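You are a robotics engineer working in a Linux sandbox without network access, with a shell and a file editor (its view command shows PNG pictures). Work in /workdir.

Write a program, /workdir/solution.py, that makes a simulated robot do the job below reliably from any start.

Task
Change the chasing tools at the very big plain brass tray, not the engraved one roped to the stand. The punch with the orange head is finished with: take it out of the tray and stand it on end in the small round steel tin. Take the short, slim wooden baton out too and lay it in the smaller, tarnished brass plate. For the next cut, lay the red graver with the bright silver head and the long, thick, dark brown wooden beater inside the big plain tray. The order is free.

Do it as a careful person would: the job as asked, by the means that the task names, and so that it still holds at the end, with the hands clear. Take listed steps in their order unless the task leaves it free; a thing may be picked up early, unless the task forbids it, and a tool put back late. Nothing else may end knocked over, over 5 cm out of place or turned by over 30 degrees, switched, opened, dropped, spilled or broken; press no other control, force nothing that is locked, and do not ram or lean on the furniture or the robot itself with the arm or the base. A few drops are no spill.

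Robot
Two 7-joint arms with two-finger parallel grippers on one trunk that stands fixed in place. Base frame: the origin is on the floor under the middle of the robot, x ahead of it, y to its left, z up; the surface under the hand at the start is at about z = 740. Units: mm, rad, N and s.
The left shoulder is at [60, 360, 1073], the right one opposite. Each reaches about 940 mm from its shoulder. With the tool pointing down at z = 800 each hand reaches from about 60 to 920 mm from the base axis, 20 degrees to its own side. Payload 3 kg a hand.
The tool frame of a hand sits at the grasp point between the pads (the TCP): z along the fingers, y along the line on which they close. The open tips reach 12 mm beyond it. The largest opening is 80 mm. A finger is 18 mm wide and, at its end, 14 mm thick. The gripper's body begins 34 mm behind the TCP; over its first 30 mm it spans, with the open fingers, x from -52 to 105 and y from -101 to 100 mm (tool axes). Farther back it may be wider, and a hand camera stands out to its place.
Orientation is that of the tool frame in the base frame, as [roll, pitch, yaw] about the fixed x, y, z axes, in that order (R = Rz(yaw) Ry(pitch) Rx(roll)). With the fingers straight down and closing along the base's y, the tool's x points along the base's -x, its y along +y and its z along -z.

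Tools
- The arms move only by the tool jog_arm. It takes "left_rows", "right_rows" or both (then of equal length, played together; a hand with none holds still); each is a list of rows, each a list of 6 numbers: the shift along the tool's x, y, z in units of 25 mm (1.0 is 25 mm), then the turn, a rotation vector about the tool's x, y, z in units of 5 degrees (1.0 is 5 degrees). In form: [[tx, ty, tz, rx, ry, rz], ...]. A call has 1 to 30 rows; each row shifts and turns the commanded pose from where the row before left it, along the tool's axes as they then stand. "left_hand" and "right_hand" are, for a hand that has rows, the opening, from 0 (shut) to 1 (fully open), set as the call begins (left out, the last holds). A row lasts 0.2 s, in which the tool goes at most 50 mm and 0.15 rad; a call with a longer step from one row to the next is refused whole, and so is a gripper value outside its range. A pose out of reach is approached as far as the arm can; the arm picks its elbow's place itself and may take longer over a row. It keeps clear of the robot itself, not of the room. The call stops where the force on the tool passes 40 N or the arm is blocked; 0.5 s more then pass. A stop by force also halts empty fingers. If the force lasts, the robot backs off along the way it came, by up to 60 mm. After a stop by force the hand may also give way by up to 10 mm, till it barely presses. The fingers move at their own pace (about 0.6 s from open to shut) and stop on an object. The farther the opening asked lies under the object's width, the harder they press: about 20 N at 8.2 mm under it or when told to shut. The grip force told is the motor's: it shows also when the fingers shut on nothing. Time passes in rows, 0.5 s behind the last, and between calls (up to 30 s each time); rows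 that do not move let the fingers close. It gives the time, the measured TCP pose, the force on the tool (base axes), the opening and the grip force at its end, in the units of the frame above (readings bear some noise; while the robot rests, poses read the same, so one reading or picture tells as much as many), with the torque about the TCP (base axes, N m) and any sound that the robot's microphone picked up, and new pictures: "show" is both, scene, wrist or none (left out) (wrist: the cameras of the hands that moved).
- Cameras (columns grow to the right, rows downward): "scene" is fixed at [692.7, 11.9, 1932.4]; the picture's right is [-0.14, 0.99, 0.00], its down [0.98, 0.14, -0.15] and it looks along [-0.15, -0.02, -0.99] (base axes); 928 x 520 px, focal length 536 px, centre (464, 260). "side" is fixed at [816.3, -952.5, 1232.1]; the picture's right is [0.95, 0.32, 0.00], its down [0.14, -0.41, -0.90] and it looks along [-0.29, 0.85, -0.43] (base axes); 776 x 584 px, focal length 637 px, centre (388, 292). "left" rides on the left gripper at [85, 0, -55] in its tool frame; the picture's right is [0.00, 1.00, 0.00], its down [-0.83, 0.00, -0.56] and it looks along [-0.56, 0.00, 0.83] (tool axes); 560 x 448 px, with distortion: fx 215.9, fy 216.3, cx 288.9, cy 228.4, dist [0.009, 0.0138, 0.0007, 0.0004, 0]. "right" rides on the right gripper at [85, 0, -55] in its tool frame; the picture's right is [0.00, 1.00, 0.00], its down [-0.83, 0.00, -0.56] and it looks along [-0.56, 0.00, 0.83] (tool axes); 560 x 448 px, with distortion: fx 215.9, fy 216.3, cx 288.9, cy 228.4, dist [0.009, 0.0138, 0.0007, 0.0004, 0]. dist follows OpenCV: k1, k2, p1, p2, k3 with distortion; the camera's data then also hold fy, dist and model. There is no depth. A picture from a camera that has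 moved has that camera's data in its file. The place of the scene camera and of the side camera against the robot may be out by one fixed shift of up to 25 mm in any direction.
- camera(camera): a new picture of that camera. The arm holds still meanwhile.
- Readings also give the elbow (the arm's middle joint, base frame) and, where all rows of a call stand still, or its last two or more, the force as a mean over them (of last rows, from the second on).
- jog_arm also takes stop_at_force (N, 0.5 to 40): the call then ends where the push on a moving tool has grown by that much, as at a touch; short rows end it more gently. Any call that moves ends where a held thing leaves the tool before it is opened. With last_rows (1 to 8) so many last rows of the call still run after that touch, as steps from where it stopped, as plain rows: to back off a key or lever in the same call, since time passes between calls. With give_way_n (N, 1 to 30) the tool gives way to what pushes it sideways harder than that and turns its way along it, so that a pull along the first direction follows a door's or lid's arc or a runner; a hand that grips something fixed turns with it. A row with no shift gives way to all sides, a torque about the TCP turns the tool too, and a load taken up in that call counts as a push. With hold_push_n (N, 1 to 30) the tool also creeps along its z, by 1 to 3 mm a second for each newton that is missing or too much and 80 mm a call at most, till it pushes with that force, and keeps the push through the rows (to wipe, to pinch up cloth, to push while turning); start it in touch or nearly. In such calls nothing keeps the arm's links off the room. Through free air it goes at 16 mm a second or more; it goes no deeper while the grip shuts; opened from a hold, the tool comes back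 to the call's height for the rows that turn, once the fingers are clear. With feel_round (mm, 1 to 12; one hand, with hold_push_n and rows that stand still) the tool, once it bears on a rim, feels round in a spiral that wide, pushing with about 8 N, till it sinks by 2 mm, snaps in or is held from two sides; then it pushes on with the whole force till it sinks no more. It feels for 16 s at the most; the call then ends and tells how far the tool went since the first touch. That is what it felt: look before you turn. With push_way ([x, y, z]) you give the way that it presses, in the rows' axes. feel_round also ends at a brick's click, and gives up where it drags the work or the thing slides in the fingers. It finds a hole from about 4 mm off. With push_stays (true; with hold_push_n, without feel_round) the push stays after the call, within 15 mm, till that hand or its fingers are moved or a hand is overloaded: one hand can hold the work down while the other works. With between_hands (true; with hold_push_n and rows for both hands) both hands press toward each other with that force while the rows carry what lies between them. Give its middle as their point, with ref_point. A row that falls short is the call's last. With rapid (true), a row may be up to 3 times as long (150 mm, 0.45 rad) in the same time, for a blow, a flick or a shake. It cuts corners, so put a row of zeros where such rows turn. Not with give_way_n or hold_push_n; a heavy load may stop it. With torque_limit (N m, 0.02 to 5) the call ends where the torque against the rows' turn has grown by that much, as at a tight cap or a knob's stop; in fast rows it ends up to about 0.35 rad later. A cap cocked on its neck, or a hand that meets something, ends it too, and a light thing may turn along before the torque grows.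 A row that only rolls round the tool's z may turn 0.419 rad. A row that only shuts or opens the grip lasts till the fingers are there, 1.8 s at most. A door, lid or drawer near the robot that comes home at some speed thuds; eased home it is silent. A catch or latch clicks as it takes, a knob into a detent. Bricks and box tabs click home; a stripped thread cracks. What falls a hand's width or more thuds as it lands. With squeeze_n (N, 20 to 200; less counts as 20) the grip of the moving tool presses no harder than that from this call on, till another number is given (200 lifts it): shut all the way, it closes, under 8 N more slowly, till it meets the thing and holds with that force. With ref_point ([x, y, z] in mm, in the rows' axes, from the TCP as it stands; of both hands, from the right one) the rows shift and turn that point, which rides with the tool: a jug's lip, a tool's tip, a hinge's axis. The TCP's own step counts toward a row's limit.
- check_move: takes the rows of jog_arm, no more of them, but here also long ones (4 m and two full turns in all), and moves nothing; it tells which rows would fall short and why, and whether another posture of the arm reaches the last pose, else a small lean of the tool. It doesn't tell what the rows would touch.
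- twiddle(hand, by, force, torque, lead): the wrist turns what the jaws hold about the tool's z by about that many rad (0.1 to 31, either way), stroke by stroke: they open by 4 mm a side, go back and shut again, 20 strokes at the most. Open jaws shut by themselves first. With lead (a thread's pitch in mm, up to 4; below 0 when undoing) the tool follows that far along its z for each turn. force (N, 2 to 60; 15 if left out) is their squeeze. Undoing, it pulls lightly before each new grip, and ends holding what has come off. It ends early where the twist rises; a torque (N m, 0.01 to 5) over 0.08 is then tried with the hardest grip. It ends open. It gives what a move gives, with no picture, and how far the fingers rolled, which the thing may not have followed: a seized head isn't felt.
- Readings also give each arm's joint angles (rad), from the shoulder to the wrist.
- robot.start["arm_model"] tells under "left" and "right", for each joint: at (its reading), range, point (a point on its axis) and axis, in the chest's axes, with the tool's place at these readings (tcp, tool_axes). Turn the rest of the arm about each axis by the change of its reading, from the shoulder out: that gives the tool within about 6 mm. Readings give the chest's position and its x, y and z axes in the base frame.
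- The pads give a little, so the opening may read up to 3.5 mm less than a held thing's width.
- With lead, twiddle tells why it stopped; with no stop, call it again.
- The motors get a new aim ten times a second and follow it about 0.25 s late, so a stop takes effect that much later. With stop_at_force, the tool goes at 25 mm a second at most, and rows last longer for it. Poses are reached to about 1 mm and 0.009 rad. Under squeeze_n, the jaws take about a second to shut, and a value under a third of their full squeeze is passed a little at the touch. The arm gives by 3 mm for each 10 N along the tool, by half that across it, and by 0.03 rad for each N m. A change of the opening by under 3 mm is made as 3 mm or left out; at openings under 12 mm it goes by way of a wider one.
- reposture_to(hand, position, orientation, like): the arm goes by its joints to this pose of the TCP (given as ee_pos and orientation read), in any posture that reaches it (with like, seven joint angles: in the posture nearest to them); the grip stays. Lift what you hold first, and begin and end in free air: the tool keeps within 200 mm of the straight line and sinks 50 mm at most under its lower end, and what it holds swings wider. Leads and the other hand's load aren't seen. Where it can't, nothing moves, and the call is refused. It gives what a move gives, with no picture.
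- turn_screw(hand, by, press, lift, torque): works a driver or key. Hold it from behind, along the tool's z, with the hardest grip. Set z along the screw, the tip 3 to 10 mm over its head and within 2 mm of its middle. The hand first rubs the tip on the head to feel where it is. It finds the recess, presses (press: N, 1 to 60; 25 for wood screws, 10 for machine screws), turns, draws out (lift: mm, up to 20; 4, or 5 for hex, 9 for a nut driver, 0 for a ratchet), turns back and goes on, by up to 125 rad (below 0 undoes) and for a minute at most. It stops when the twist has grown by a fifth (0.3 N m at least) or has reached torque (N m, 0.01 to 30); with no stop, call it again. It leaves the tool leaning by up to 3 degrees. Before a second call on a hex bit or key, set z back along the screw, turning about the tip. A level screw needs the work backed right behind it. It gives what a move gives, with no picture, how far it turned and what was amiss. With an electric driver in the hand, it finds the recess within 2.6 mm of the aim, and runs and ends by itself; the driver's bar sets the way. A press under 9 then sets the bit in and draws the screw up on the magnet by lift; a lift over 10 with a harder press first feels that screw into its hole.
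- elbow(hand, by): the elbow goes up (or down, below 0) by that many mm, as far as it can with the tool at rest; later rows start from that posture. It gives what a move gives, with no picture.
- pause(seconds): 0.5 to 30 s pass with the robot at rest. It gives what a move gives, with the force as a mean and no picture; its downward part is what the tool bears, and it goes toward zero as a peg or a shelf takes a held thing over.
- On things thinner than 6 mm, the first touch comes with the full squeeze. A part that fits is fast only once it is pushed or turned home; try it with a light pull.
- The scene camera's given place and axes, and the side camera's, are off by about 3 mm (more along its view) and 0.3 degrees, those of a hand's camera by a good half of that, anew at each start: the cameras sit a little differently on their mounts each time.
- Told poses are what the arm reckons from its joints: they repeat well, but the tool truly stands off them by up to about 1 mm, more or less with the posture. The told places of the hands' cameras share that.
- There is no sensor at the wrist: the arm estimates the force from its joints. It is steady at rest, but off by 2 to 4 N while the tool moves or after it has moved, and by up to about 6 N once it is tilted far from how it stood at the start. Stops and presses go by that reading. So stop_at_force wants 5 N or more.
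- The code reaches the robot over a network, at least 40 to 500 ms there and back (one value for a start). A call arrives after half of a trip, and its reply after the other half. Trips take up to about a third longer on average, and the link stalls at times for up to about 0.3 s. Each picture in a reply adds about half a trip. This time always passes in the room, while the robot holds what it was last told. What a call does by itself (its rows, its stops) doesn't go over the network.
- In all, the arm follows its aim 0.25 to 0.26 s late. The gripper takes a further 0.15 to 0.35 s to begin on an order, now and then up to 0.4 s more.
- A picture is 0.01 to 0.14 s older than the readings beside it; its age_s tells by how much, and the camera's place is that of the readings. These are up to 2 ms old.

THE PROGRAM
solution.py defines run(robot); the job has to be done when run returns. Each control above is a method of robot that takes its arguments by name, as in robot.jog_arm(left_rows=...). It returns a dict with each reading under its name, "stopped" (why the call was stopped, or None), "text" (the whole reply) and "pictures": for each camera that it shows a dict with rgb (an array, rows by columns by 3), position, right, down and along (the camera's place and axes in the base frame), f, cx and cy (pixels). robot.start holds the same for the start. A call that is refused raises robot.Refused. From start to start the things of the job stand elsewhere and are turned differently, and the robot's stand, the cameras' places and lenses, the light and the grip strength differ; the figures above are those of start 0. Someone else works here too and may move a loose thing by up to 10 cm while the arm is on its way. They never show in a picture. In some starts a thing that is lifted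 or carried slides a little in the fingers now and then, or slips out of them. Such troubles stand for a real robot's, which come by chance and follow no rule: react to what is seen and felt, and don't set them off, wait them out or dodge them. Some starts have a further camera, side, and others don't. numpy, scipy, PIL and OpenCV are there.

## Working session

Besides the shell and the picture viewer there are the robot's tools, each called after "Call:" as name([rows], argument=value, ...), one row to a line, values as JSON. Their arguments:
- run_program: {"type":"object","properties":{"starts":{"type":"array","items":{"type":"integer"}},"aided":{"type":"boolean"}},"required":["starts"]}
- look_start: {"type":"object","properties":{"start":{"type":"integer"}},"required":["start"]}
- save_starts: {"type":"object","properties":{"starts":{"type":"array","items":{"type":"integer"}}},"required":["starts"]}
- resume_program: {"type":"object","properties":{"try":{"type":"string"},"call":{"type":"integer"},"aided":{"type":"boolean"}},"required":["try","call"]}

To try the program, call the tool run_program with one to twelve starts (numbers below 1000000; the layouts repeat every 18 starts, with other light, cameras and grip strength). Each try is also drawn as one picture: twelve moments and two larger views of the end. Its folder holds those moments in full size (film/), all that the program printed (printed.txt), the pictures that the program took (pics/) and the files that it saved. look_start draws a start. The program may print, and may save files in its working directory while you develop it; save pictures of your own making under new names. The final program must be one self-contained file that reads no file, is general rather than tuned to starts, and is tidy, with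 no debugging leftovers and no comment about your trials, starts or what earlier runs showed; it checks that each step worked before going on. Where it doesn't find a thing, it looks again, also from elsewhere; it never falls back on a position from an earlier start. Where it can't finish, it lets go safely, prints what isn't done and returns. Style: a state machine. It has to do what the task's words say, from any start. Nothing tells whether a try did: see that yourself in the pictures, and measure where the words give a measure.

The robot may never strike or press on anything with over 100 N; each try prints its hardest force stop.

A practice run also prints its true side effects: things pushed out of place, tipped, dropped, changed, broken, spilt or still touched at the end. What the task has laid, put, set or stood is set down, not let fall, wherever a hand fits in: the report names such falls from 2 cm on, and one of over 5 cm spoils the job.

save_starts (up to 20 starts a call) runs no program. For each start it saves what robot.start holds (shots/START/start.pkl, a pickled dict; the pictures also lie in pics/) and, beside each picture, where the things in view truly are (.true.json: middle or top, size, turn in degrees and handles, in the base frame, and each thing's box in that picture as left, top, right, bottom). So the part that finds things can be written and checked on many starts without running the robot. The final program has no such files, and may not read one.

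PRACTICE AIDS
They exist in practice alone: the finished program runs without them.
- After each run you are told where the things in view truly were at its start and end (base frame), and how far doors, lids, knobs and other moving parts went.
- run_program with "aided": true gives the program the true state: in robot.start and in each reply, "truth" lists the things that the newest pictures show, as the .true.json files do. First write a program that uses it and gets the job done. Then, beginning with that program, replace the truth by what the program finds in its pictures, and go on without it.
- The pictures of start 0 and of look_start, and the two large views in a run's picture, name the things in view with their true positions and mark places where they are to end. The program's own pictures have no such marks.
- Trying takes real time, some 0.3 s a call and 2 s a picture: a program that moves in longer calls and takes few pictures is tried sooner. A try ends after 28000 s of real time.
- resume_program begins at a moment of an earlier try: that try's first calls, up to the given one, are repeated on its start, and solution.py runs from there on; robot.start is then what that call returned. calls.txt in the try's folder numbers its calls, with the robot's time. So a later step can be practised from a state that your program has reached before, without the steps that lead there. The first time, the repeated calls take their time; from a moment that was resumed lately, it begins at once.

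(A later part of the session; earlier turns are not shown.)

Call:
run_program(starts=[1016,4336,12345,77777,250003,500009,731245,999017])

```text
start 1016: the program ran to its end; ended at 252 s after 112 calls; force stops 0; side effects: none; picture: runs/017_start1016/film.png
truly, at the start (base frame, mm): orange-headed punch middle [488.0, 290.0, 751.0], turned -90.0 degrees; punch tin middle [491.0, -20.0, 775.0], turned -81.0 degrees; short wooden baton middle [560.0, 180.0, 760.0], turned 0.0 degrees; tarnished brass plate middle [474.0, -351.0, 751.0], turned 99.0 degrees; red graver middle [430.0, -79.0, 745.0], turned 0.0 degrees; big blank tray middle [564.0, 290.0, 775.0], turned -90.0 degrees; dark wooden beater middle [826.0, 11.0, 766.0], turned 35.0 degrees; power bank middle [711.0, 586.0, 749.0], turned -180.0 degrees; black-headed punch middle [852.0, -106.0, 744.0], turned 70.0 degrees; power bank plug middle [761.0, 586.0, 749.0], turned -178.0 degrees; black footed tray middle [846.0, -395.0, 799.0], turned 0.0 degrees; cream plastic dish middle [653.0, 673.0, 753.0], turned -90.0 degrees; black footed tray middle [847.0, -392.0, 782.0], turned -45.0 degrees
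truly, at the end (base frame, mm): orange-headed punch middle [483.0, -7.0, 785.0], turned -150.0 degrees; punch tin middle [491.0, -20.0, 775.0], turned -81.0 degrees; short wooden baton middle [474.0, -356.0, 758.0], turned -1.0 degrees; tarnished brass plate middle [474.0, -351.0, 751.0], turned 99.0 degrees; red graver middle [637.0, 277.0, 757.0], turned -81.0 degrees; big blank tray middle [564.0, 290.0, 775.0], turned -90.0 degrees; dark wooden beater middle [564.0, 290.0, 770.0], turned 34.0 degrees

start 4336: the program ran to its end; ended at 256 s after 112 calls; force stops 0; side effects: none; picture: runs/017_start4336/film.png
truly, at the start (base frame, mm): orange-headed punch middle [488.0, 290.0, 751.0], turned -90.0 degrees; punch tin middle [509.0, -118.0, 775.0], turned 16.0 degrees; short wooden baton middle [560.0, 180.0, 760.0], turned 0.0 degrees; tarnished brass plate middle [458.0, -342.0, 751.0], turned -162.0 degrees; red graver middle [430.0, -79.0, 745.0], turned 0.0 degrees; big blank tray middle [564.0, 290.0, 775.0], turned -90.0 degrees; dark wooden beater middle [826.0, 11.0, 766.0], turned 35.0 degrees; black-headed punch middle [852.0, -105.0, 744.0], turned 70.0 degrees; black footed tray middle [846.0, -394.0, 799.0], turned 0.0 degrees; black footed tray middle [847.0, -392.0, 782.0], turned -45.0 degrees; black footed tray middle [848.0, -390.0, 765.0], turned -90.0 degrees
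truly, at the end (base frame, mm): orange-headed punch middle [506.0, -102.0, 785.0], turned -164.0 degrees; punch tin middle [509.0, -118.0, 775.0], turned 16.0 degrees; short wooden baton middle [459.0, -347.0, 758.0], turned 1.0 degrees; tarnished brass plate middle [458.0, -342.0, 751.0], turned -162.0 degrees; red graver middle [557.0, 196.0, 754.0], turned 57.0 degrees; big blank tray middle [564.0, 290.0, 775.0], turned -90.0 degrees; dark wooden beater middle [563.0, 290.0, 770.0], turned 34.0 degrees

start 12345: the program ran to its end; ended at 280 s after 115 calls; force stops 0; side effects: none; picture: runs/017_start12345/film.png
truly, at the start (base frame, mm): orange-headed punch middle [488.0, 340.0, 751.0], turned -90.0 degrees; punch tin middle [539.0, 16.0, 775.0], turned 84.0 degrees; short wooden baton middle [560.0, 230.0, 760.0], turned 0.0 degrees; tarnished brass plate middle [424.0, -268.0, 751.0], turned 77.0 degrees; red graver middle [430.0, -29.0, 745.0], turned 0.0 degrees; big blank tray middle [564.0, 340.0, 775.0], turned -90.0 degrees; dark wooden beater middle [826.0, 61.0, 766.0], turned 35.0 degrees; black-headed punch middle [852.0, -55.0, 744.0], turned 70.0 degrees; black footed tray middle [846.0, -344.0, 799.0], turned 0.0 degrees; black footed tray middle [847.0, -342.0, 782.0], turned -45.0 degrees; black footed tray middle [848.0, -340.0, 765.0], turned -90.0 degrees
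truly, at the end (base frame, mm): orange-headed punch middle [532.0, 31.0, 785.0], turned -149.0 degrees; punch tin middle [539.0, 16.0, 775.0], turned 84.0 degrees; short wooden baton middle [422.0, -273.0, 758.0], turned 0.0 degrees; tarnished brass plate middle [424.0, -268.0, 751.0], turned 77.0 degrees; red graver middle [433.0, 407.0, 750.0], turned -34.0 degrees; big blank tray middle [564.0, 340.0, 775.0], turned -90.0 degrees; dark wooden beater middle [560.0, 337.0, 770.0], turned 35.0 degrees

start 77777: the program ran to its end; ended at 302 s after 112 calls; force stops 0; side effects: none; picture: runs/017_start77777/film.png
truly, at the start (base frame, mm): orange-headed punch middle [488.0, 240.0, 751.0], turned -90.0 degrees; punch tin middle [544.0, -68.0, 775.0], turned 154.0 degrees; short wooden baton middle [560.0, 130.0, 760.0], turned 0.0 degrees; tarnished brass plate middle [500.0, -300.0, 751.0], turned -90.0 degrees; red graver middle [430.0, -129.0, 745.0], turned 0.0 degrees; big blank tray middle [564.0, 240.0, 775.0], turned -90.0 degrees; dark wooden beater middle [826.0, -39.0, 766.0], turned 35.0 degrees; black footed tray middle [846.0, -445.0, 799.0], turned 0.0 degrees; black footed tray middle [847.0, -442.0, 782.0], turned -45.0 degrees; black footed tray middle [848.0, -440.0, 765.0], turned -90.0 degrees; power bank middle [711.0, 536.0, 749.0], turned -180.0 degrees; black-headed punch middle [852.0, -156.0, 744.0], turned 70.0 degrees; power bank plug middle [761.0, 536.0, 749.0], turned -178.0 degrees
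truly, at the end (base frame, mm): orange-headed punch middle [536.0, -54.0, 785.0], turned -160.0 degrees; punch tin middle [544.0, -68.0, 775.0], turned 154.0 degrees; short wooden baton middle [501.0, -301.0, 758.0], turned -1.0 degrees; tarnished brass plate middle [500.0, -300.0, 751.0], turned -90.0 degrees; red graver middle [638.0, 222.0, 757.0], turned -79.0 degrees; big blank tray middle [564.0, 240.0, 775.0], turned -90.0 degrees; dark wooden beater middle [567.0, 240.0, 771.0], turned 31.0 degrees

start 250003: the program ran to its end; ended at 294 s after 114 calls; force stops 0; side effects: none; picture: runs/017_start250003/film.png
truly, at the start (base frame, mm): orange-headed punch middle [438.0, 240.0, 751.0], turned -90.0 degrees; punch tin middle [505.0, -101.0, 775.0], turned 22.0 degrees; short wooden baton middle [510.0, 130.0, 760.0], turned 0.0 degrees; tarnished brass plate middle [390.0, -340.0, 751.0], turned 167.0 degrees; red graver middle [380.0, -129.0, 745.0], turned 0.0 degrees; big blank tray middle [514.0, 240.0, 775.0], turned -90.0 degrees; dark wooden beater middle [776.0, -39.0, 766.0], turned 35.0 degrees; black footed tray middle [796.0, -444.0, 799.0], turned 0.0 degrees; black footed tray middle [797.0, -442.0, 782.0], turned -45.0 degrees; black footed tray middle [798.0, -440.0, 765.0], turned -90.0 degrees; black-headed punch middle [802.0, -155.0, 744.0], turned 70.0 degrees
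truly, at the end (base frame, mm): orange-headed punch middle [499.0, -87.0, 785.0], turned -156.0 degrees; punch tin middle [505.0, -101.0, 775.0], turned 22.0 degrees; short wooden baton middle [397.0, -349.0, 758.0], turned 0.0 degrees; tarnished brass plate middle [390.0, -340.0, 751.0], turned 167.0 degrees; red graver middle [605.0, 189.0, 757.0], turned -61.0 degrees; big blank tray middle [514.0, 240.0, 775.0], turned -90.0 degrees; dark wooden beater middle [514.0, 237.0, 770.0], turned 35.0 degrees

start 500009: the program ran to its end; ended at 245 s after 114 calls; force stops 0; side effects: none; picture: runs/017_start500009/film.png
truly, at the start (base frame, mm): orange-headed punch middle [438.0, 340.0, 751.0], turned -90.0 degrees; punch tin middle [516.0, -30.0, 775.0], turned 2.0 degrees; short wooden baton middle [510.0, 230.0, 760.0], turned 0.0 degrees; tarnished brass plate middle [424.0, -404.0, 751.0], turned 5.0 degrees; red graver middle [380.0, -29.0, 745.0], turned 0.0 degrees; big blank tray middle [514.0, 340.0, 775.0], turned -90.0 degrees; dark wooden beater middle [776.0, 61.0, 766.0], turned 35.0 degrees; black footed tray middle [796.0, -344.0, 799.0], turned 0.0 degrees; black footed tray middle [797.0, -342.0, 782.0], turned -45.0 degrees; black-headed punch middle [802.0, -55.0, 744.0], turned 70.0 degrees
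truly, at the end (base frame, mm): orange-headed punch middle [510.0, -15.0, 785.0], turned -151.0 degrees; punch tin middle [516.0, -30.0, 775.0], turned 2.0 degrees; short wooden baton middle [424.0, -405.0, 758.0], turned -2.0 degrees; tarnished brass plate middle [424.0, -404.0, 751.0], turned 5.0 degrees; red graver middle [584.0, 368.0, 757.0], turned -41.0 degrees; big blank tray middle [514.0, 340.0, 775.0], turned -90.0 degrees; dark wooden beater middle [517.0, 342.0, 770.0], turned 54.0 degrees
truly, parts that move: phone clamp jaw slides from 0 (shut) to 18 (open) mm: -0.1 at the start, -0.1 to -0.1 on the way, -0.1 at the end

start 731245: the program ran to its end; ended at 304 s after 138 calls; force stops 0; side effects: beater was dropped, not set down; dark wooden beater was let fall 10 cm into its place; picture: runs/017_start731245/film.png
truly, at the start (base frame, mm): orange-headed punch middle [488.0, 290.0, 751.0], turned -90.0 degrees; punch tin middle [507.0, -179.0, 775.0], turned -120.0 degrees; short wooden baton middle [560.0, 180.0, 760.0], turned 0.0 degrees; tarnished brass plate middle [450.0, -461.0, 751.0], turned 62.0 degrees; red graver middle [430.0, -79.0, 745.0], turned 0.0 degrees; big blank tray middle [564.0, 290.0, 775.0], turned -90.0 degrees; dark wooden beater middle [826.0, 11.0, 766.0], turned 35.0 degrees; black footed tray middle [846.0, -395.0, 799.0], turned 0.0 degrees; black footed tray middle [847.0, -392.0, 782.0], turned -45.0 degrees; black footed tray middle [848.0, -390.0, 765.0], turned -90.0 degrees
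truly, at the end (base frame, mm): orange-headed punch middle [503.0, -164.0, 785.0], turned -171.0 degrees; punch tin middle [507.0, -179.0, 775.0], turned -120.0 degrees; short wooden baton middle [450.0, -464.0, 758.0], turned 0.0 degrees; tarnished brass plate middle [450.0, -461.0, 751.0], turned 62.0 degrees; red graver middle [509.0, 378.0, 752.0], turned 0.0 degrees; big blank tray middle [564.0, 290.0, 775.0], turned -90.0 degrees; dark wooden beater middle [567.0, 291.0, 770.0], turned 37.0 degrees
truly, parts that move: phone clamp jaw slides from 0 (shut) to 18 (open) mm: -0.1 at the start, -0.1 to -0.1 on the way, -0.1 at the end
AIM: right hand: stopped in row 19 (right hand): the held thing left the tool; the commanded pose is now the measured one

start 999017: the program ran to its end; ended at 257 s after 112 calls; force stops 0; side effects: none; picture: runs/017_start999017/film.png
truly, at the start (base frame, mm): orange-headed punch middle [488.0, 240.0, 751.0], turned -90.0 degrees; punch tin middle [544.0, -68.0, 775.0], turned 154.0 degrees; short wooden baton middle [560.0, 130.0, 760.0], turned 0.0 degrees; tarnished brass plate middle [500.0, -300.0, 751.0], turned -90.0 degrees; red graver middle [430.0, -129.0, 745.0], turned 0.0 degrees; big blank tray middle [564.0, 240.0, 775.0], turned -90.0 degrees; dark wooden beater middle [826.0, -39.0, 766.0], turned 35.0 degrees; power bank middle [711.0, 536.0, 749.0], turned -180.0 degrees
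truly, at the end (base frame, mm): orange-headed punch middle [539.0, -54.0, 785.0], turned -154.0 degrees; punch tin middle [544.0, -68.0, 775.0], turned 154.0 degrees; short wooden baton middle [503.0, -301.0, 758.0], turned 0.0 degrees; tarnished brass plate middle [500.0, -300.0, 751.0], turned -90.0 degrees; red graver middle [638.0, 230.0, 757.0], turned -80.0 degrees; big blank tray middle [564.0, 240.0, 775.0], turned -90.0 degrees; dark wooden beater middle [570.0, 246.0, 771.0], turned 35.0 degrees
truly, parts that move: phone clamp jaw slides from 0 (shut) to 18 (open) mm: -0.1 at the start, -0.1 to -0.1 on the way, -0.1 at the end
```

```bash
cd /workdir; ls; wc -l src/* dev/*; cat runs/017_start731245/trace.txt | head -200
```

```text
__pycache__
dev
pics
runs
shots
solution.py
src
start0
v
   185 src/a_things.py
   251 src/b_arm.py
   303 src/c_vision.py
   202 src/d_plan.py
   304 src/e_job.py
    48 dev/base.py
     8 dev/build.sh
    38 dev/c_truth.py
    33 dev/cal.py
    13 dev/data.py
    23 dev/e1.py
    22 dev/e2.py
    22 dev/e3.py
    24 dev/e4.py
     2 dev/e5.py
    21 dev/geo.py
    13 dev/hold.py
    17 dev/hold2.py
    24 dev/k2.py
    49 dev/kin.py
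    14 dev/mont.py
    14 dev/ov.py
    27 dev/plantest.py
    21 dev/rect.py
    23 dev/ring.py
     7 dev/show.py
    16 dev/stat.py
     8 dev/summ.py
    10 dev/t1.py
    28 dev/t2.py
    44 dev/t3.py
     7 dev/t5.py
    71 dev/vis.py
    14 dev/x5.py
    25 dev/x6.py
    60 dev/z_log.py
  1991 total
[   0.0] SURVEY 
    look 0
    look 1
    look 2
    look 3
      tray   ok  sc 1.04 sh 1.00 oth 0.12 at [566.4 290.4 740. ] y0 slope [1.5 0.1]
      plate  ok  sc 1.15 sh 1.00 oth 0.40 at [ 449.8 -463.   740. ] y0
      tin    ok  sc 1.01 sh 1.00 oth 0.53 at [ 507.2 -178.4  740. ] y0
      baton  ok  sc 1.22 sh 1.00 oth 0.68 at [560.4 179.6 749.3] y0
      punch  ok  sc 1.17 sh 1.00 oth 0.84 at [487.1 287.2 748.4] y-1
      beater ok  sc 1.13 sh 1.00 oth 0.69 at [830.1  13.6 744. ] y34
      graver ok  sc 1.37 sh 1.00 oth 0.62 at [431.1 -78.7 744. ] y89
[  15.0] CHOOSE 
[  15.0] APPROACH short baton right at [ 600.3  -80.8 1099.7] y0 p-5 w80.1
    look 4
      baton  ok  sc 1.25 sh 1.00 oth 0.75 at [559.1 180.9 749.4] y-0
    look 5
      baton  ok  sc 1.24 sh 1.00 oth 0.60 at [558.6 180.3 749.4] y-0
[  40.2] GRASP short baton right at [558.6 180.2 886. ] y-0 p-0 w80.1 s0 flip0 p0 r-6 sk0 stage False
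      left 0.3 stopped None
[  49.5] CARRY short baton right at [558.5 180.1 792.3] y-0 p-0 w26.4
[  51.2] AIM short baton right at [558.5 179.8 883.7] y-0 p-0 w25.8
    look 6
      plate  ok  sc 1.01 sh 0.71 oth 0.24 at [ 449.6 -460.1  740. ] y0
[  59.4] SET_DOWN short baton right at [ 449.3 -463.1  883.8] y-0 p0 w25.8
      left 1.7 stopped stopped in row 13 (right hand): the f
[  71.3] CONFIRM short baton right at [ 450.1 -463.8  816.6] y-0 p-0 w42.0
    look 7
      plate  ok  sc 1.06 sh 1.00 oth 0.22 at [ 450.4 -460.3  740. ] y0
      baton  ok  sc 1.45 sh 1.00 oth 0.37 at [ 450.3 -462.8  747. ] y-1
[  72.7] CHOOSE 
[  72.7] APPROACH orange-headed punch right at [ 448.6 -462.8  939.2] y-0 p-0 w79.8
    look 8
        other at (448, 291)
      punch  ok  sc 1.51 sh 1.00 oth 0.91 at [489.1 289.5 748.4] y-0
    look 9
      punch  ok  sc 1.52 sh 1.00 oth 0.85 at [488.7 290.8 748.3] y0
[  81.5] GRASP orange-headed punch right at [451.8 289.7 844.2] y180 p-30 w79.8 s-37 flip180 p-30 r0 sk0 stage False
      left -3.7 stopped stopped in row 14 (right hand): the 
[  93.6] CARRY orange-headed punch right at [452.  290.5 786.7] y180 p-30 w12.9
[  95.4] AIM orange-headed punch right at [451.4 290.2 882.9] y180 p-30 w12.9
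    look 10
      tin    ok  sc 1.06 sh 1.00 oth 0.19 at [ 506.2 -179.1  740. ] y0
    look 11
      hold slide 0.3 lean 9.6 middle [ 504.2 -168.1  913.4] None
      tin    ok  sc 1.02 sh 0.53 oth 0.44 at [ 506.3 -178.2  740. ] y0
[ 103.5] SET_DOWN orange-headed punch right at [ 504.6 -170.8  952. ] y100 p48 w12.9
      left -2.4 stopped stopped in row 18 (right hand): the 
[ 118.1] CONFIRM orange-headed punch right at [ 508.5 -190.5  870.4] y100 p48 w18.9
    look 12
      tin    ok  sc 0.87 sh 1.00 oth 0.33 at [ 507.6 -179.1  740. ] y0
[ 121.7] CHOOSE 
[ 121.7] APPROACH dark beater right at [ 508.8 -189.8  939.9] y100 p-10 w80.1
    look 13
      beater ok  sc 1.28 sh 1.00 oth 0.21 at [825.9  11.7 744. ] y35
    look 14
      beater ok  sc 1.28 sh 1.00 oth 0.16 at [825.8  12.  744. ] y35
[ 130.9] GRASP dark beater right at [788.3 -13.5 899.6] y215 p-31 w80.1 s10 flip180 p-31 r0 sk0 stage False
      left -0.6 stopped None
[ 140.3] CARRY dark beater right at [833.3  17.9 793.7] y215 p-31 w48.3
[ 144.4] AIM dark beater right at [694.4 -80.5 897.3] y215 p-31 w47.7
   !! Trouble('right hand: stopped in row 19 (right hand): the held thing left the tool; the commanded pose is now the measured one')
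[ 148.8] RECOVER dark beater right at [574.  295.9 897.4] y215 p-31 w0.0
[ 153.9] SURVEY 
    look 15
    look 16
    look 17
    look 18
      tray   ok  sc 1.05 sh 1.00 oth 0.19 at [565.7 290.  740. ] y0 slope [1.5 0. ]
      plate  ok  sc 1.08 sh 1.00 oth 0.40 at [ 449.8 -462.9  740. ] y0
      tin    ok  sc 0.90 sh 1.00 oth 0.53 at [ 507.2 -178.1  740. ] y0
      baton  ok  sc 1.33 sh 1.00 oth 0.69 at [ 449.7 -464.1  747. ] y179
      beater ok  sc 1.21 sh 1.00 oth 0.64 at [575.3 275.6 749.7] y38
      graver ok  sc 1.36 sh 1.00 oth 0.53 at [430.9 -78.4 744. ] y89
[ 173.8] CHOOSE 
[ 173.8] APPROACH dark beater left at [ 230.4  650.3 1099.8] y55 p0 w80.1
    look 19
      beater ok  sc 1.19 sh 1.00 oth 0.40 at [571.2 273.6 749.6] y38
    look 20
      beater ok  sc 1.13 sh 1.00 oth 0.46 at [572.  272.  749.6] y37
[ 199.7] GRASP dark beater left at [536.1 246.1 905.1] y-142 p-31 w80.1 s10 flip180 p-31 r0 sk0 stage False
      left -0.6 stopped None
[ 209.9] CARRY dark beater left at [579.9 277.8 799.6] y-143 p-31 w48.3
[ 211.7] AIM dark beater left at [579.3 277.2 899. ] y-143 p-31 w48.3
    look 21
      tray   ok  sc 0.90 sh 0.46 oth 0.34 at [568.5 286.4 740. ] y0
[ 212.7] SET_DOWN dark beater left at [573.  296.2 898.5] y-143 p-31 w48.3
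      left -0.9 stopped stopped in row 17 (left hand): the f
[ 225.3] CONFIRM dark beater left at [573.9 296.2 824.6] y-143 p-31 w64.2
    look 22
      beater ok  sc 1.21 sh 0.87 oth 0.19 at [566.4 289.4 749.5] y38
[ 226.7] CHOOSE 
[ 226.7] APPROACH red graver left at [573.  296.2 939.8] y-143 p-31 w80.1
    look 23
      plate  ok  sc 0.73 sh 0.77 oth 0.48 at [ 450.5 -462.4  740. ] y0
      tin    ok  sc 0.88 sh 0.89 oth 0.47 at [ 507.5 -179.9  740. ] y0
      graver ok  sc 1.49 sh 1.00 oth 0.00 at [429.5 -80.1 744. ] y90
    look 24
      graver ok  sc 1.50 sh 1.00 oth 0.00 at [431.  -80.7 744. ] y90
[ 234.7] GRASP red graver left at [429.5 -91.6 837. ] y-90 p0 w80.1 s-12 flip180 p0 r0 sk0 stage False
      left -4.8 stopped stopped in row 15 (left hand): the f
[ 246.7] CARRY red graver left at [431.3 -92.5 778.2] y-90 p-0 w12.3
[ 248.6] AIM red graver left at [430.8 -92.9 881.9] y-90 p-0 w12.3
    look 25
      tray   ok  sc 0.78 sh 0.23 oth 0.43 at [571.  294.8 740. ] y0
[ 253.8] SET_DOWN red graver left at [515.2 364.7 881.9] y-90 p-0 w12.3
      left -1.0 stopped stopped in row 16 (left hand): the f
[ 266.0] CONFIRM red graver left at [514.4 364.9 811.1] y-90 p-0 w29.1
    look 26
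      graver ok  sc 1.43 sh 1.00 oth 0.43 at [510.4 374.8 748.7] y86
[ 267.5] CHOOSE 
[ 267.5] SURVEY 
    look 27
    look 28
    look 29
    look 30
      tray   ok  sc 1.04 sh 1.00 oth 0.19 at [566.1 289.4 740. ] y0 slope [1.1 0.5]
      plate  ok  sc 1.08 sh 1.00 oth 0.40 at [ 449.6 -463.2  740. ] y0
      tin    ok  sc 0.91 sh 1.00 oth 0.55 at [ 507.  -178.4  740. ] y0
      baton  ok  sc 1.32 sh 1.00 oth 0.66 at [ 449.6 -464.2  747. ] y-2
      beater ok  sc 1.19 sh 1.00 oth 0.66 at [570.4 291.7 749.6] y38
      graver ok  sc 1.35 sh 1.00 oth 0.53 at [509.1 375.9 749.4] y89
[ 283.2] CHOOSE 
[ 283.2] FINISH red graver left at [ 229.5  650.7 1100.6] y55 p0 w79.8
```

```bash
cd /workdir; cat src/a_things.py src/b_arm.py
```

```text
"""Change the chasing tools at the big plain brass tray.

The punch goes on end into the tin, the baton into the tarnished plate, the
graver and the beater into the tray.  Lengths are mm and angles are degrees,
in the robot's base frame, unless a comment says otherwise.
"""
import collections
import copy
import enum
import itertools
from dataclasses import dataclass, field, replace

import cv2
import numpy as np
from scipy import ndimage, optimize
from scipy.spatial.transform import Rotation

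TABLE = 740.0
GROUND = TABLE + 4.0        # what lies in the open is on the bare bench or on its thin mat
UP = np.array([0.0, 0.0, 1.0])
HANDS = ("left", "right")


def unit(vector):
    return vector / np.linalg.norm(vector, axis=-1, keepdims=True)


def heading(yaw):
    return np.array([np.cos(np.radians(yaw)), np.sin(np.radians(yaw)), 0.0])


def bearing(vector):
    return float(np.degrees(np.arctan2(vector[1], vector[0])))


def wrap(angle):
    return (angle + 180.0) % 360.0 - 180.0


def apart(a, b):
    """Distance in the plane of the bench."""
    return np.linalg.norm(np.asarray(a)[..., :2] - np.asarray(b)[..., :2], axis=-1)


# ---------------------------------------------------------------- the things

@dataclass(frozen=True, eq=False)
class Vessel:
    """A round vessel; wall lists (radius, height) from the floor's edge to the rim."""
    name: str
    wall: tuple

    @property
    def floor_radius(self):
        return self.wall[0][0]

    @property
    def floor(self):
        return self.wall[0][1]

    @property
    def radius(self):
        return self.wall[-1][0]

    @property
    def height(self):
        return self.wall[-1][1]


@dataclass(frozen=True, eq=False)
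class Rod:
    """A tool; widths and heights are those at its handle end and its working end."""
    name: str
    length: float
    widths: tuple
    heights: tuple
    home: Vessel

    def width(self, along):
        return np.interp(along, (-self.length / 2, self.length / 2), self.widths)

    def height(self, along):
        return np.interp(along, (-self.length / 2, self.length / 2), self.heights)


TRAY = Vessel("big plain tray", ((165, 9.5), (179, 16), (194, 28), (209, 55), (221, 65), (230, 65)))
PLATE = Vessel("tarnished plate", ((106, 7), (114, 19), (118, 23), (121.5, 23)))
TIN = Vessel("steel tin", ((30.5, 4), (31, 70), (33.5, 70)))
PUNCH = Rod("orange-headed punch", 86, (14, 7), (14, 7), TIN)
BATON = Rod("short baton", 197, (26, 26), (20, 20), PLATE)
GRAVER = Rod("red graver", 98, (16, 8), (16, 8), TRAY)
BEATER = Rod("dark beater", 333, (36, 58), (26, 40), TRAY)
VESSELS = (TRAY, PLATE, TIN)
RODS = (BATON, PUNCH, BEATER, GRAVER)


@dataclass
class Spot:
    """Where a thing is: the middle of its underside, its heading and the slope under it."""
    at: np.ndarray
    yaw: float = 0.0
    slope: np.ndarray = field(default_factory=lambda: np.zeros(2))
    on_end: bool = False

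    def level(self, points):
        """Height of the underside's plane at these points."""
        return self.at[2] + (np.asarray(points)[..., :2] - self.at[:2]) @ self.slope

    def along(self, distance):
        points = self.at + np.multiply.outer(distance, heading(self.yaw))
        points[..., 2] = self.level(points)
        return points

    def turned(self, angle, pivot):
        """The same rod, turned about a place on it."""
        return replace(self, at=self.along(pivot) - pivot * heading(self.yaw + angle), yaw=self.yaw + angle)


class Bench(dict):
    """What is known of the bench: a Spot for each thing that has been found."""

    def vessel_at(self, point):
        for vessel in VESSELS:
            if vessel in self and apart(point, self[vessel].at) < vessel.radius:
                return vessel
        return None

    def rest(self, point, yaw):
        """The Spot of a rod that lies flat with its middle over this point."""
        vessel = self.vessel_at(point)
        if vessel is None:
            return Spot(np.array([point[0], point[1], GROUND]), yaw)
        base = self[vessel]
        return Spot(np.array([point[0], point[1], base.level(point) + vessel.floor]), yaw, base.slope)

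    def shift(self, thing, spot):
        """Note a thing's new place; what lies in it goes along."""
        for rod in RODS:
            if rod in self and self.vessel_at(self[rod].at) is thing:
                self[rod] = replace(self[rod], at=self[rod].at + spot.at - self[thing].at)
        self[thing] = spot

    def is_home(self, rod):
        if rod not in self or rod.home not in self:
            return False
        spot = self[rod]
        if rod is PUNCH:
            return spot.on_end
        ends = spot.along(np.array([-0.5, 0.5]) * rod.length)
        return apart(ends, self[rod.home].at).max() < (rod.home.floor_radius + rod.home.radius) / 2

    def clearance(self, points, ignore=()):
        """Least distance of the points from the vessels' walls and from the rods."""
        least = np.inf
        for thing, spot in self.items():
            if thing in ignore:
                continue
            if isinstance(thing, Vessel):
                table = WALL_DISTANCE[thing]
                radius = np.clip(apart(points, spot.at), 0, table.shape[1] - 1).astype(int)
                height = np.clip(points[:, 2] - spot.level(points), 0, table.shape[0] - 1).astype(int)
                distance = table[height, radius]
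            elif spot.on_end:
                distance = np.hypot(np.maximum(apart(points, spot.at) - TIN.radius, 0),
                                    np.maximum(points[:, 2] - spot.at[2] - thing.length, 0))
            else:
                along = (points - spot.at) @ heading(spot.yaw)
                across = (points - spot.at) @ heading(spot.yaw + 90)
                outside = (np.abs(along) - thing.length / 2, np.abs(across) - thing.width(along) / 2,
                           points[:, 2] - spot.level(points) - thing.height(along))
                distance = np.linalg.norm(np.maximum(outside, 0), axis=0)
            least = min(least, float(distance.min()))
        return least


def wall_distance(vessel, margin=60):
    """Table of the distance from a vessel's wall, by height and radius."""
    free = np.ones((int(vessel.height) + margin, int(vessel.radius) + margin), np.uint8)
    outline = [(vessel.floor_radius, 0), *vessel.wall, (vessel.radius, 0)]
    cv2.fillPoly(free, [np.rint(outline).astype(np.int32)], 0)
    return ndimage.distance_transform_edt(free)


WALL_DISTANCE = {vessel: wall_distance(vessel) for vessel in VESSELS}


# ------------------------------------------------------------------ the arms

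MAX_ROWS = 30


@dataclass
class Pose:
    """A pose of the TCP.

    With pitch and roll at 0 the fingers point down and the hand's camera looks
    toward yaw.  Pitch swings the fingers toward yaw, roll swings them to its left.
    """
    at: np.ndarray
    yaw: float
    pitch: float = 0.0
    roll: float = 0.0

    @property
    def axes(self):
        turn = Rotation.from_euler("ZXY", [self.yaw, self.roll, -self.pitch], degrees=True)
        return turn.as_matrix() * [-1, 1, -1]

    def moved(self, shift):
        return replace(self, at=self.at + shift)

    def at_height(self, height):
        return self.moved((height - self.at[2]) * UP)

    def toward(self, other, share):
        mine = np.array([*self.at, self.yaw, self.pitch, self.roll])
        blend = mine + share * (np.array([*other.at, other.yaw, other.pitch, other.roll]) - mine)
        return Pose(blend[:3], *blend[3:])

    def differs(self, other, shift=0.1, turn=0.002):
        return np.linalg.norm(self.at - other.at) > shift or np.abs(self.axes - other.axes).max() > turn

    def to_base(self, points):
        return self.at + np.asarray(points) @ self.axes.T


def box_points(xs, ys, zs, spacing=8.0):
    """Points on the surface of a box."""
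    grids = [np.linspace(a, b, max(2, int(np.ceil(abs(b - a) / spacing)) + 1)) for a, b in (xs, ys, zs)]
    points = np.stack(np.meshgrid(*grids), -1).reshape(-1, 3)
    return points[np.any([np.isin(points[:, k], grid[[0, -1]]) for k, grid in enumerate(grids)], axis=0)]


HAND_BODY = np.vstack([
    box_points((-20, 20), (-96, 96), (-44, -35)),           # palm
    box_points((-26, 26), (-102, 102), (-70, -45), 12),
    box_points((-32, 32), (-102, 102), (-110, -70), 16),
    box_points((-52, -26), (-17, 17), (-88, -44), 12),      # block opposite the camera
    box_points((-45, 45), (-45, 45), (-170, -110), 20),     # wrist
    [(x, y, z) for y in (-14, 0, 14)                        # camera and its stalk
     for x, z in ((78, -66), (89, -58), (100, -50), (107, -60), (113, -70), (92, -88), (55, -78))],
])
CAMERA = np.array([85.0, 0.0, -55.0])
FIELD_OF_VIEW = np.array([-8.0, 68.0])      # of the camera, from the way that the fingers point
FINGER_TIP = 12.0
FINGER_HALF_WIDTH = 9.0


def finger_points(opening):
    inner = opening / 2
    one = np.vstack([box_points((-9, 9), (inner, inner + 14), (-10, FINGER_TIP), 6),
                     box_points((-10, 10), (inner + 8, inner + 26), (-34, -20), 8)])
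    return np.vstack([one, one * [1, -1, 1]])


def tip_depth(pose, opening):
    """How far the fingers reach below the TCP."""
    corner = (FINGER_HALF_WIDTH, opening / 2 + 14, FINGER_TIP)
    return float(np.abs(pose.axes[2]) @ corner)


class Kinematics:
    """Tells whether an arm takes a pose at ease, with its elbow up."""
    STRETCH = 711.0     # shoulder to wrist
    MARGIN = 0.09       # rad, from the joints' ends
    STRAIGHT_ELBOW = 0.55

    def __init__(self, model, chest):
        self.rest = np.array(model["at"])
        self.limits = np.array(model["range"])
        self.points = np.array(model["point"]) + chest
        self.axes = unit(np.array(model["axis"]))
        self.tcp = np.array(model["tcp"]) + chest
        self.tool = Rotation.from_matrix(np.array(model["tool_axes"]).T).as_matrix()
        self.shoulder = self.points[0]
        wrist = (self.tcp - self.points[5]) @ self.tool
        self.wrist_back, self.wrist_aside = wrist[2], np.hypot(*wrist[:2])

    def azimuth(self, point):
        return bearing(point - self.shoulder)

    def spin(self, point, yaw):
        """The last joint's angle with the hand upright at this point and yaw."""
        turned = yaw - bearing(-self.tool[:, 0]) - self.azimuth(point) + self.azimuth(self.tcp)
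        return self.rest[6] + np.sign(self.axes[6, 2]) * np.radians(turned)

    def unwound(self, pose, spin=None):
        """The same pose, with the yaw that puts the last joint nearest this angle, or the middle of its range."""
        spin = self.limits[6].mean() if spin is None else spin
        yaws = [wrap(pose.yaw) + turns for turns in (-360, 0, 360)]
        return replace(pose, yaw=min(yaws, key=lambda yaw: abs(self.spin(pose.at, yaw) - spin)))

    def stretch(self, pose):
        along = pose.axes[:, 2]
        flange = pose.at - self.wrist_back * along - self.shoulder
        return np.hypot(flange @ along, np.linalg.norm(np.cross(flange, along)) - self.wrist_aside)

    def forward(self, joints):
        turn, shift, points, axes = np.eye(3), np.zeros(3), [], []
        for point, axis, angle in zip(self.points, self.axes, joints - self.rest):
            points.append(turn @ point + shift)
            axes.append(turn @ axis)
            joint = cv2.Rodrigues(axis * angle)[0]
            shift, turn = shift + turn @ (point - joint @ point), turn @ joint
        return turn @ self.tcp + shift, turn @ self.tool, np.array(points), np.array(axes)

    def posture(self, pose):
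        """The joints' angles for the pose, or None if the arm does not take it at ease."""
        low, high = (self.limits + [self.MARGIN, -self.MARGIN]).T
        joints = self.rest.copy()
        joints[0] += np.sign(self.axes[0, 2]) * np.radians(self.azimuth(pose.at) - self.azimuth(self.tcp))
        joints[6] = self.spin(pose.at, pose.yaw)
        if self.stretch(pose) > self.STRETCH or not low[6] < joints[6] < high[6]:
            return None
        upright = Pose(pose.at - self.wrist_back * (pose.axes[:, 2] + UP), pose.yaw)
        freedom = np.array([1, 1, 0.3, 1, 1, 1, 1])
        for share in np.clip(np.arange(-3, 22) / 8, 0, 1):
            aim = upright.toward(pose, share)
            tcp, tool, points, axes = self.forward(joints)
            error = np.r_[(aim.at - tcp) / 300, cv2.Rodrigues(aim.axes @ tool.T)[0].ravel()]
            if share == 1 and np.linalg.norm(error) < 2e-3:
                at_ease = np.all((joints > low) & (joints < high)) and abs(joints[4]) < 2.0 and joints[5] > 0.05
                return joints if at_ease else None
            jacobian = np.vstack([np.cross(axes, tcp - points).T / 300, axes.T]) * freedom
            step = freedom * (jacobian.T @ np.linalg.solve(jacobian @ jacobian.T + 1e-3 * np.eye(6), error))
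            joints += step / max(1.0, np.abs(step).max() / 0.4)
            joints[3] = max(joints[3], self.STRAIGHT_ELBOW)
        return None


class Trouble(Exception):
    """A step has not gone as planned."""


class Arm:
    """Moves one hand and keeps track of the commanded pose."""
    FULL_OPENING = 80.0
    CLEAR_HEIGHT = 940.0        # of the TCP: an empty hand passes over the things of the job
    SWING_HEIGHT = 1030.0       # and swings round the shoulder at this height, within this radius
    SWING_RADIUS = 610.0

    def __init__(self, robot, hand):
        self.robot, self.hand = robot, hand
        self.side = 1 if hand == "left" else -1
        self.reading = robot.start
        self.model = Kinematics(robot.start["arm_model"][hand], np.array(robot.start["chest position"]))
        self.aim = self.pose

    @property
    def pose(self):
        axes = Rotation.from_euler("xyz", self.reading[self.hand + "_orientation"]).as_matrix()
        yaw, roll, pitch = Rotation.from_matrix(axes * [-1, 1, -1]).as_euler("ZXY", degrees=True)
        pose = Pose(np.array(self.reading[self.hand + "_ee_pos"]), yaw, -pitch, roll)
        return self.model.unwound(pose, self.reading[self.hand + "_joint angles"][6])

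    @property
    def opening(self):
        return self.reading[self.hand + "_grip_width"]

    def jog(self, poses, opening=None, **options):
        """Play the poses as rows; returns why the call was stopped, or None."""
        if opening is not None:
            options[self.hand + "_hand"] = float(np.clip(opening / self.FULL_OPENING, 0, 1))
        rows = []
        for start, goal in zip([self.aim, *poses], poses):
            turn = Rotation.from_matrix(start.axes.T @ goal.axes).as_rotvec(degrees=True)
            rows.append([*map(float, (goal.at - start.at) @ start.axes / 25), *map(float, turn / 5)])
        self.reading = self.robot.jog_arm(**{self.hand + "_rows": rows}, **options)
        arrived = not self.reading["stopped"] and not self.pose.differs(poses[-1], 3.0, 0.025)
        self.aim = poses[-1] if arrived else self.pose
        return self.reading["stopped"]

    def arc(self, goal, step):
        """Poses from here to the goal round the shoulder, a step apart at the most, easing in and out."""
        start, shoulder = self.aim, self.model.shoulder
        radii = apart([start.at, goal.at], shoulder)
        azimuths = np.array([self.model.azimuth(start.at), self.model.azimuth(goal.at)])
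        way = np.linalg.norm([*np.diff(radii), *np.radians(np.diff(azimuths)) * radii.max(), goal.at[2] - start.at[2]])
        turn = np.hypot(goal.yaw - start.yaw, abs(goal.pitch - start.pitch) + abs(goal.roll - start.roll))
        count = int(np.ceil(max(way / step, turn / min(7.5, step / 4)))) + 1
        speed = np.minimum(np.minimum(np.arange(1, count + 1), np.arange(count, 0, -1)), 2)
        poses = []
        for share in np.cumsum(speed) / speed.sum():
            pose = start.toward(goal, share)
            at = shoulder + np.interp(share, (0, 1), radii) * heading(np.interp(share, (0, 1), azimuths))
            poses.append(replace(pose, at=at).at_height(pose.at[2]))
        return poses

    def move(self, goal, step=45.0, opening=None):
        """Go to the goal through free air and check the arrival."""
        for _ in range(5):
            poses = self.arc(goal, step)
            if len(poses) > MAX_ROWS:
                poses = self.arc(poses[min(len(poses) // 2, MAX_ROWS - 4)], step)
            stopped = self.jog(poses, opening)
            if stopped:
                raise Trouble(f"{self.hand} hand: {stopped}")
            if not self.aim.differs(goal):
                return
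        raise Trouble(f"{self.hand} hand fell short of its goal")

    def swung(self, pose):
        """The nearest pose from which the arm may swing freely."""
        outward = pose.at - self.model.shoulder
        excess = max(0.0, apart(pose.at, self.model.shoulder) - self.SWING_RADIUS)
        drawn = Pose(pose.at - excess * heading(bearing(outward)), pose.yaw, np.clip(pose.pitch, -20, 0))
        return drawn.at_height(max(pose.at[2], self.SWING_HEIGHT))

    def travel(self, goal):
        """Take the empty hand over everything to the goal, with the arm in a fresh posture."""
        if not self.aim.differs(goal):
            return
        for leg in (self.aim.at_height(max(self.aim.at[2], self.CLEAR_HEIGHT)), self.swung(self.aim)):
            if leg.differs(self.aim, 5.0, 0.05):
                self.move(leg, opening=self.FULL_OPENING)
        ready = self.swung(goal)
        joints = self.model.posture(ready)
        self.reading = self.robot.reposture_to(
            hand=self.hand, position=ready.at.tolist(), like=None if joints is None else joints.tolist(),
            orientation=Rotation.from_matrix(ready.axes).as_euler("xyz").tolist())
        if self.reading["stopped"] or self.pose.differs(ready, 3.0, 0.025):
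            self.aim = self.pose
            raise Trouble(f"{self.hand} hand: {self.reading['stopped']}")
        self.aim = ready
        for leg in (goal.at_height(max(goal.at[2], self.CLEAR_HEIGHT)), goal):
            if leg.differs(self.aim):
                self.move(leg, opening=self.FULL_OPENING)

    def feel(self, goal, step):
        """Go toward the goal until something is touched; returns whether it was."""
        count = int(np.clip(np.ceil(np.linalg.norm(goal.at - self.aim.at) / step), 1, MAX_ROWS))
        return bool(self.jog([self.aim.toward(goal, (k + 1) / count) for k in range(count)], stop_at_force=7))

    def grip(self, opening):
        """Set the opening and wait for the fingers."""
        self.jog([self.aim] * 6, opening)
```

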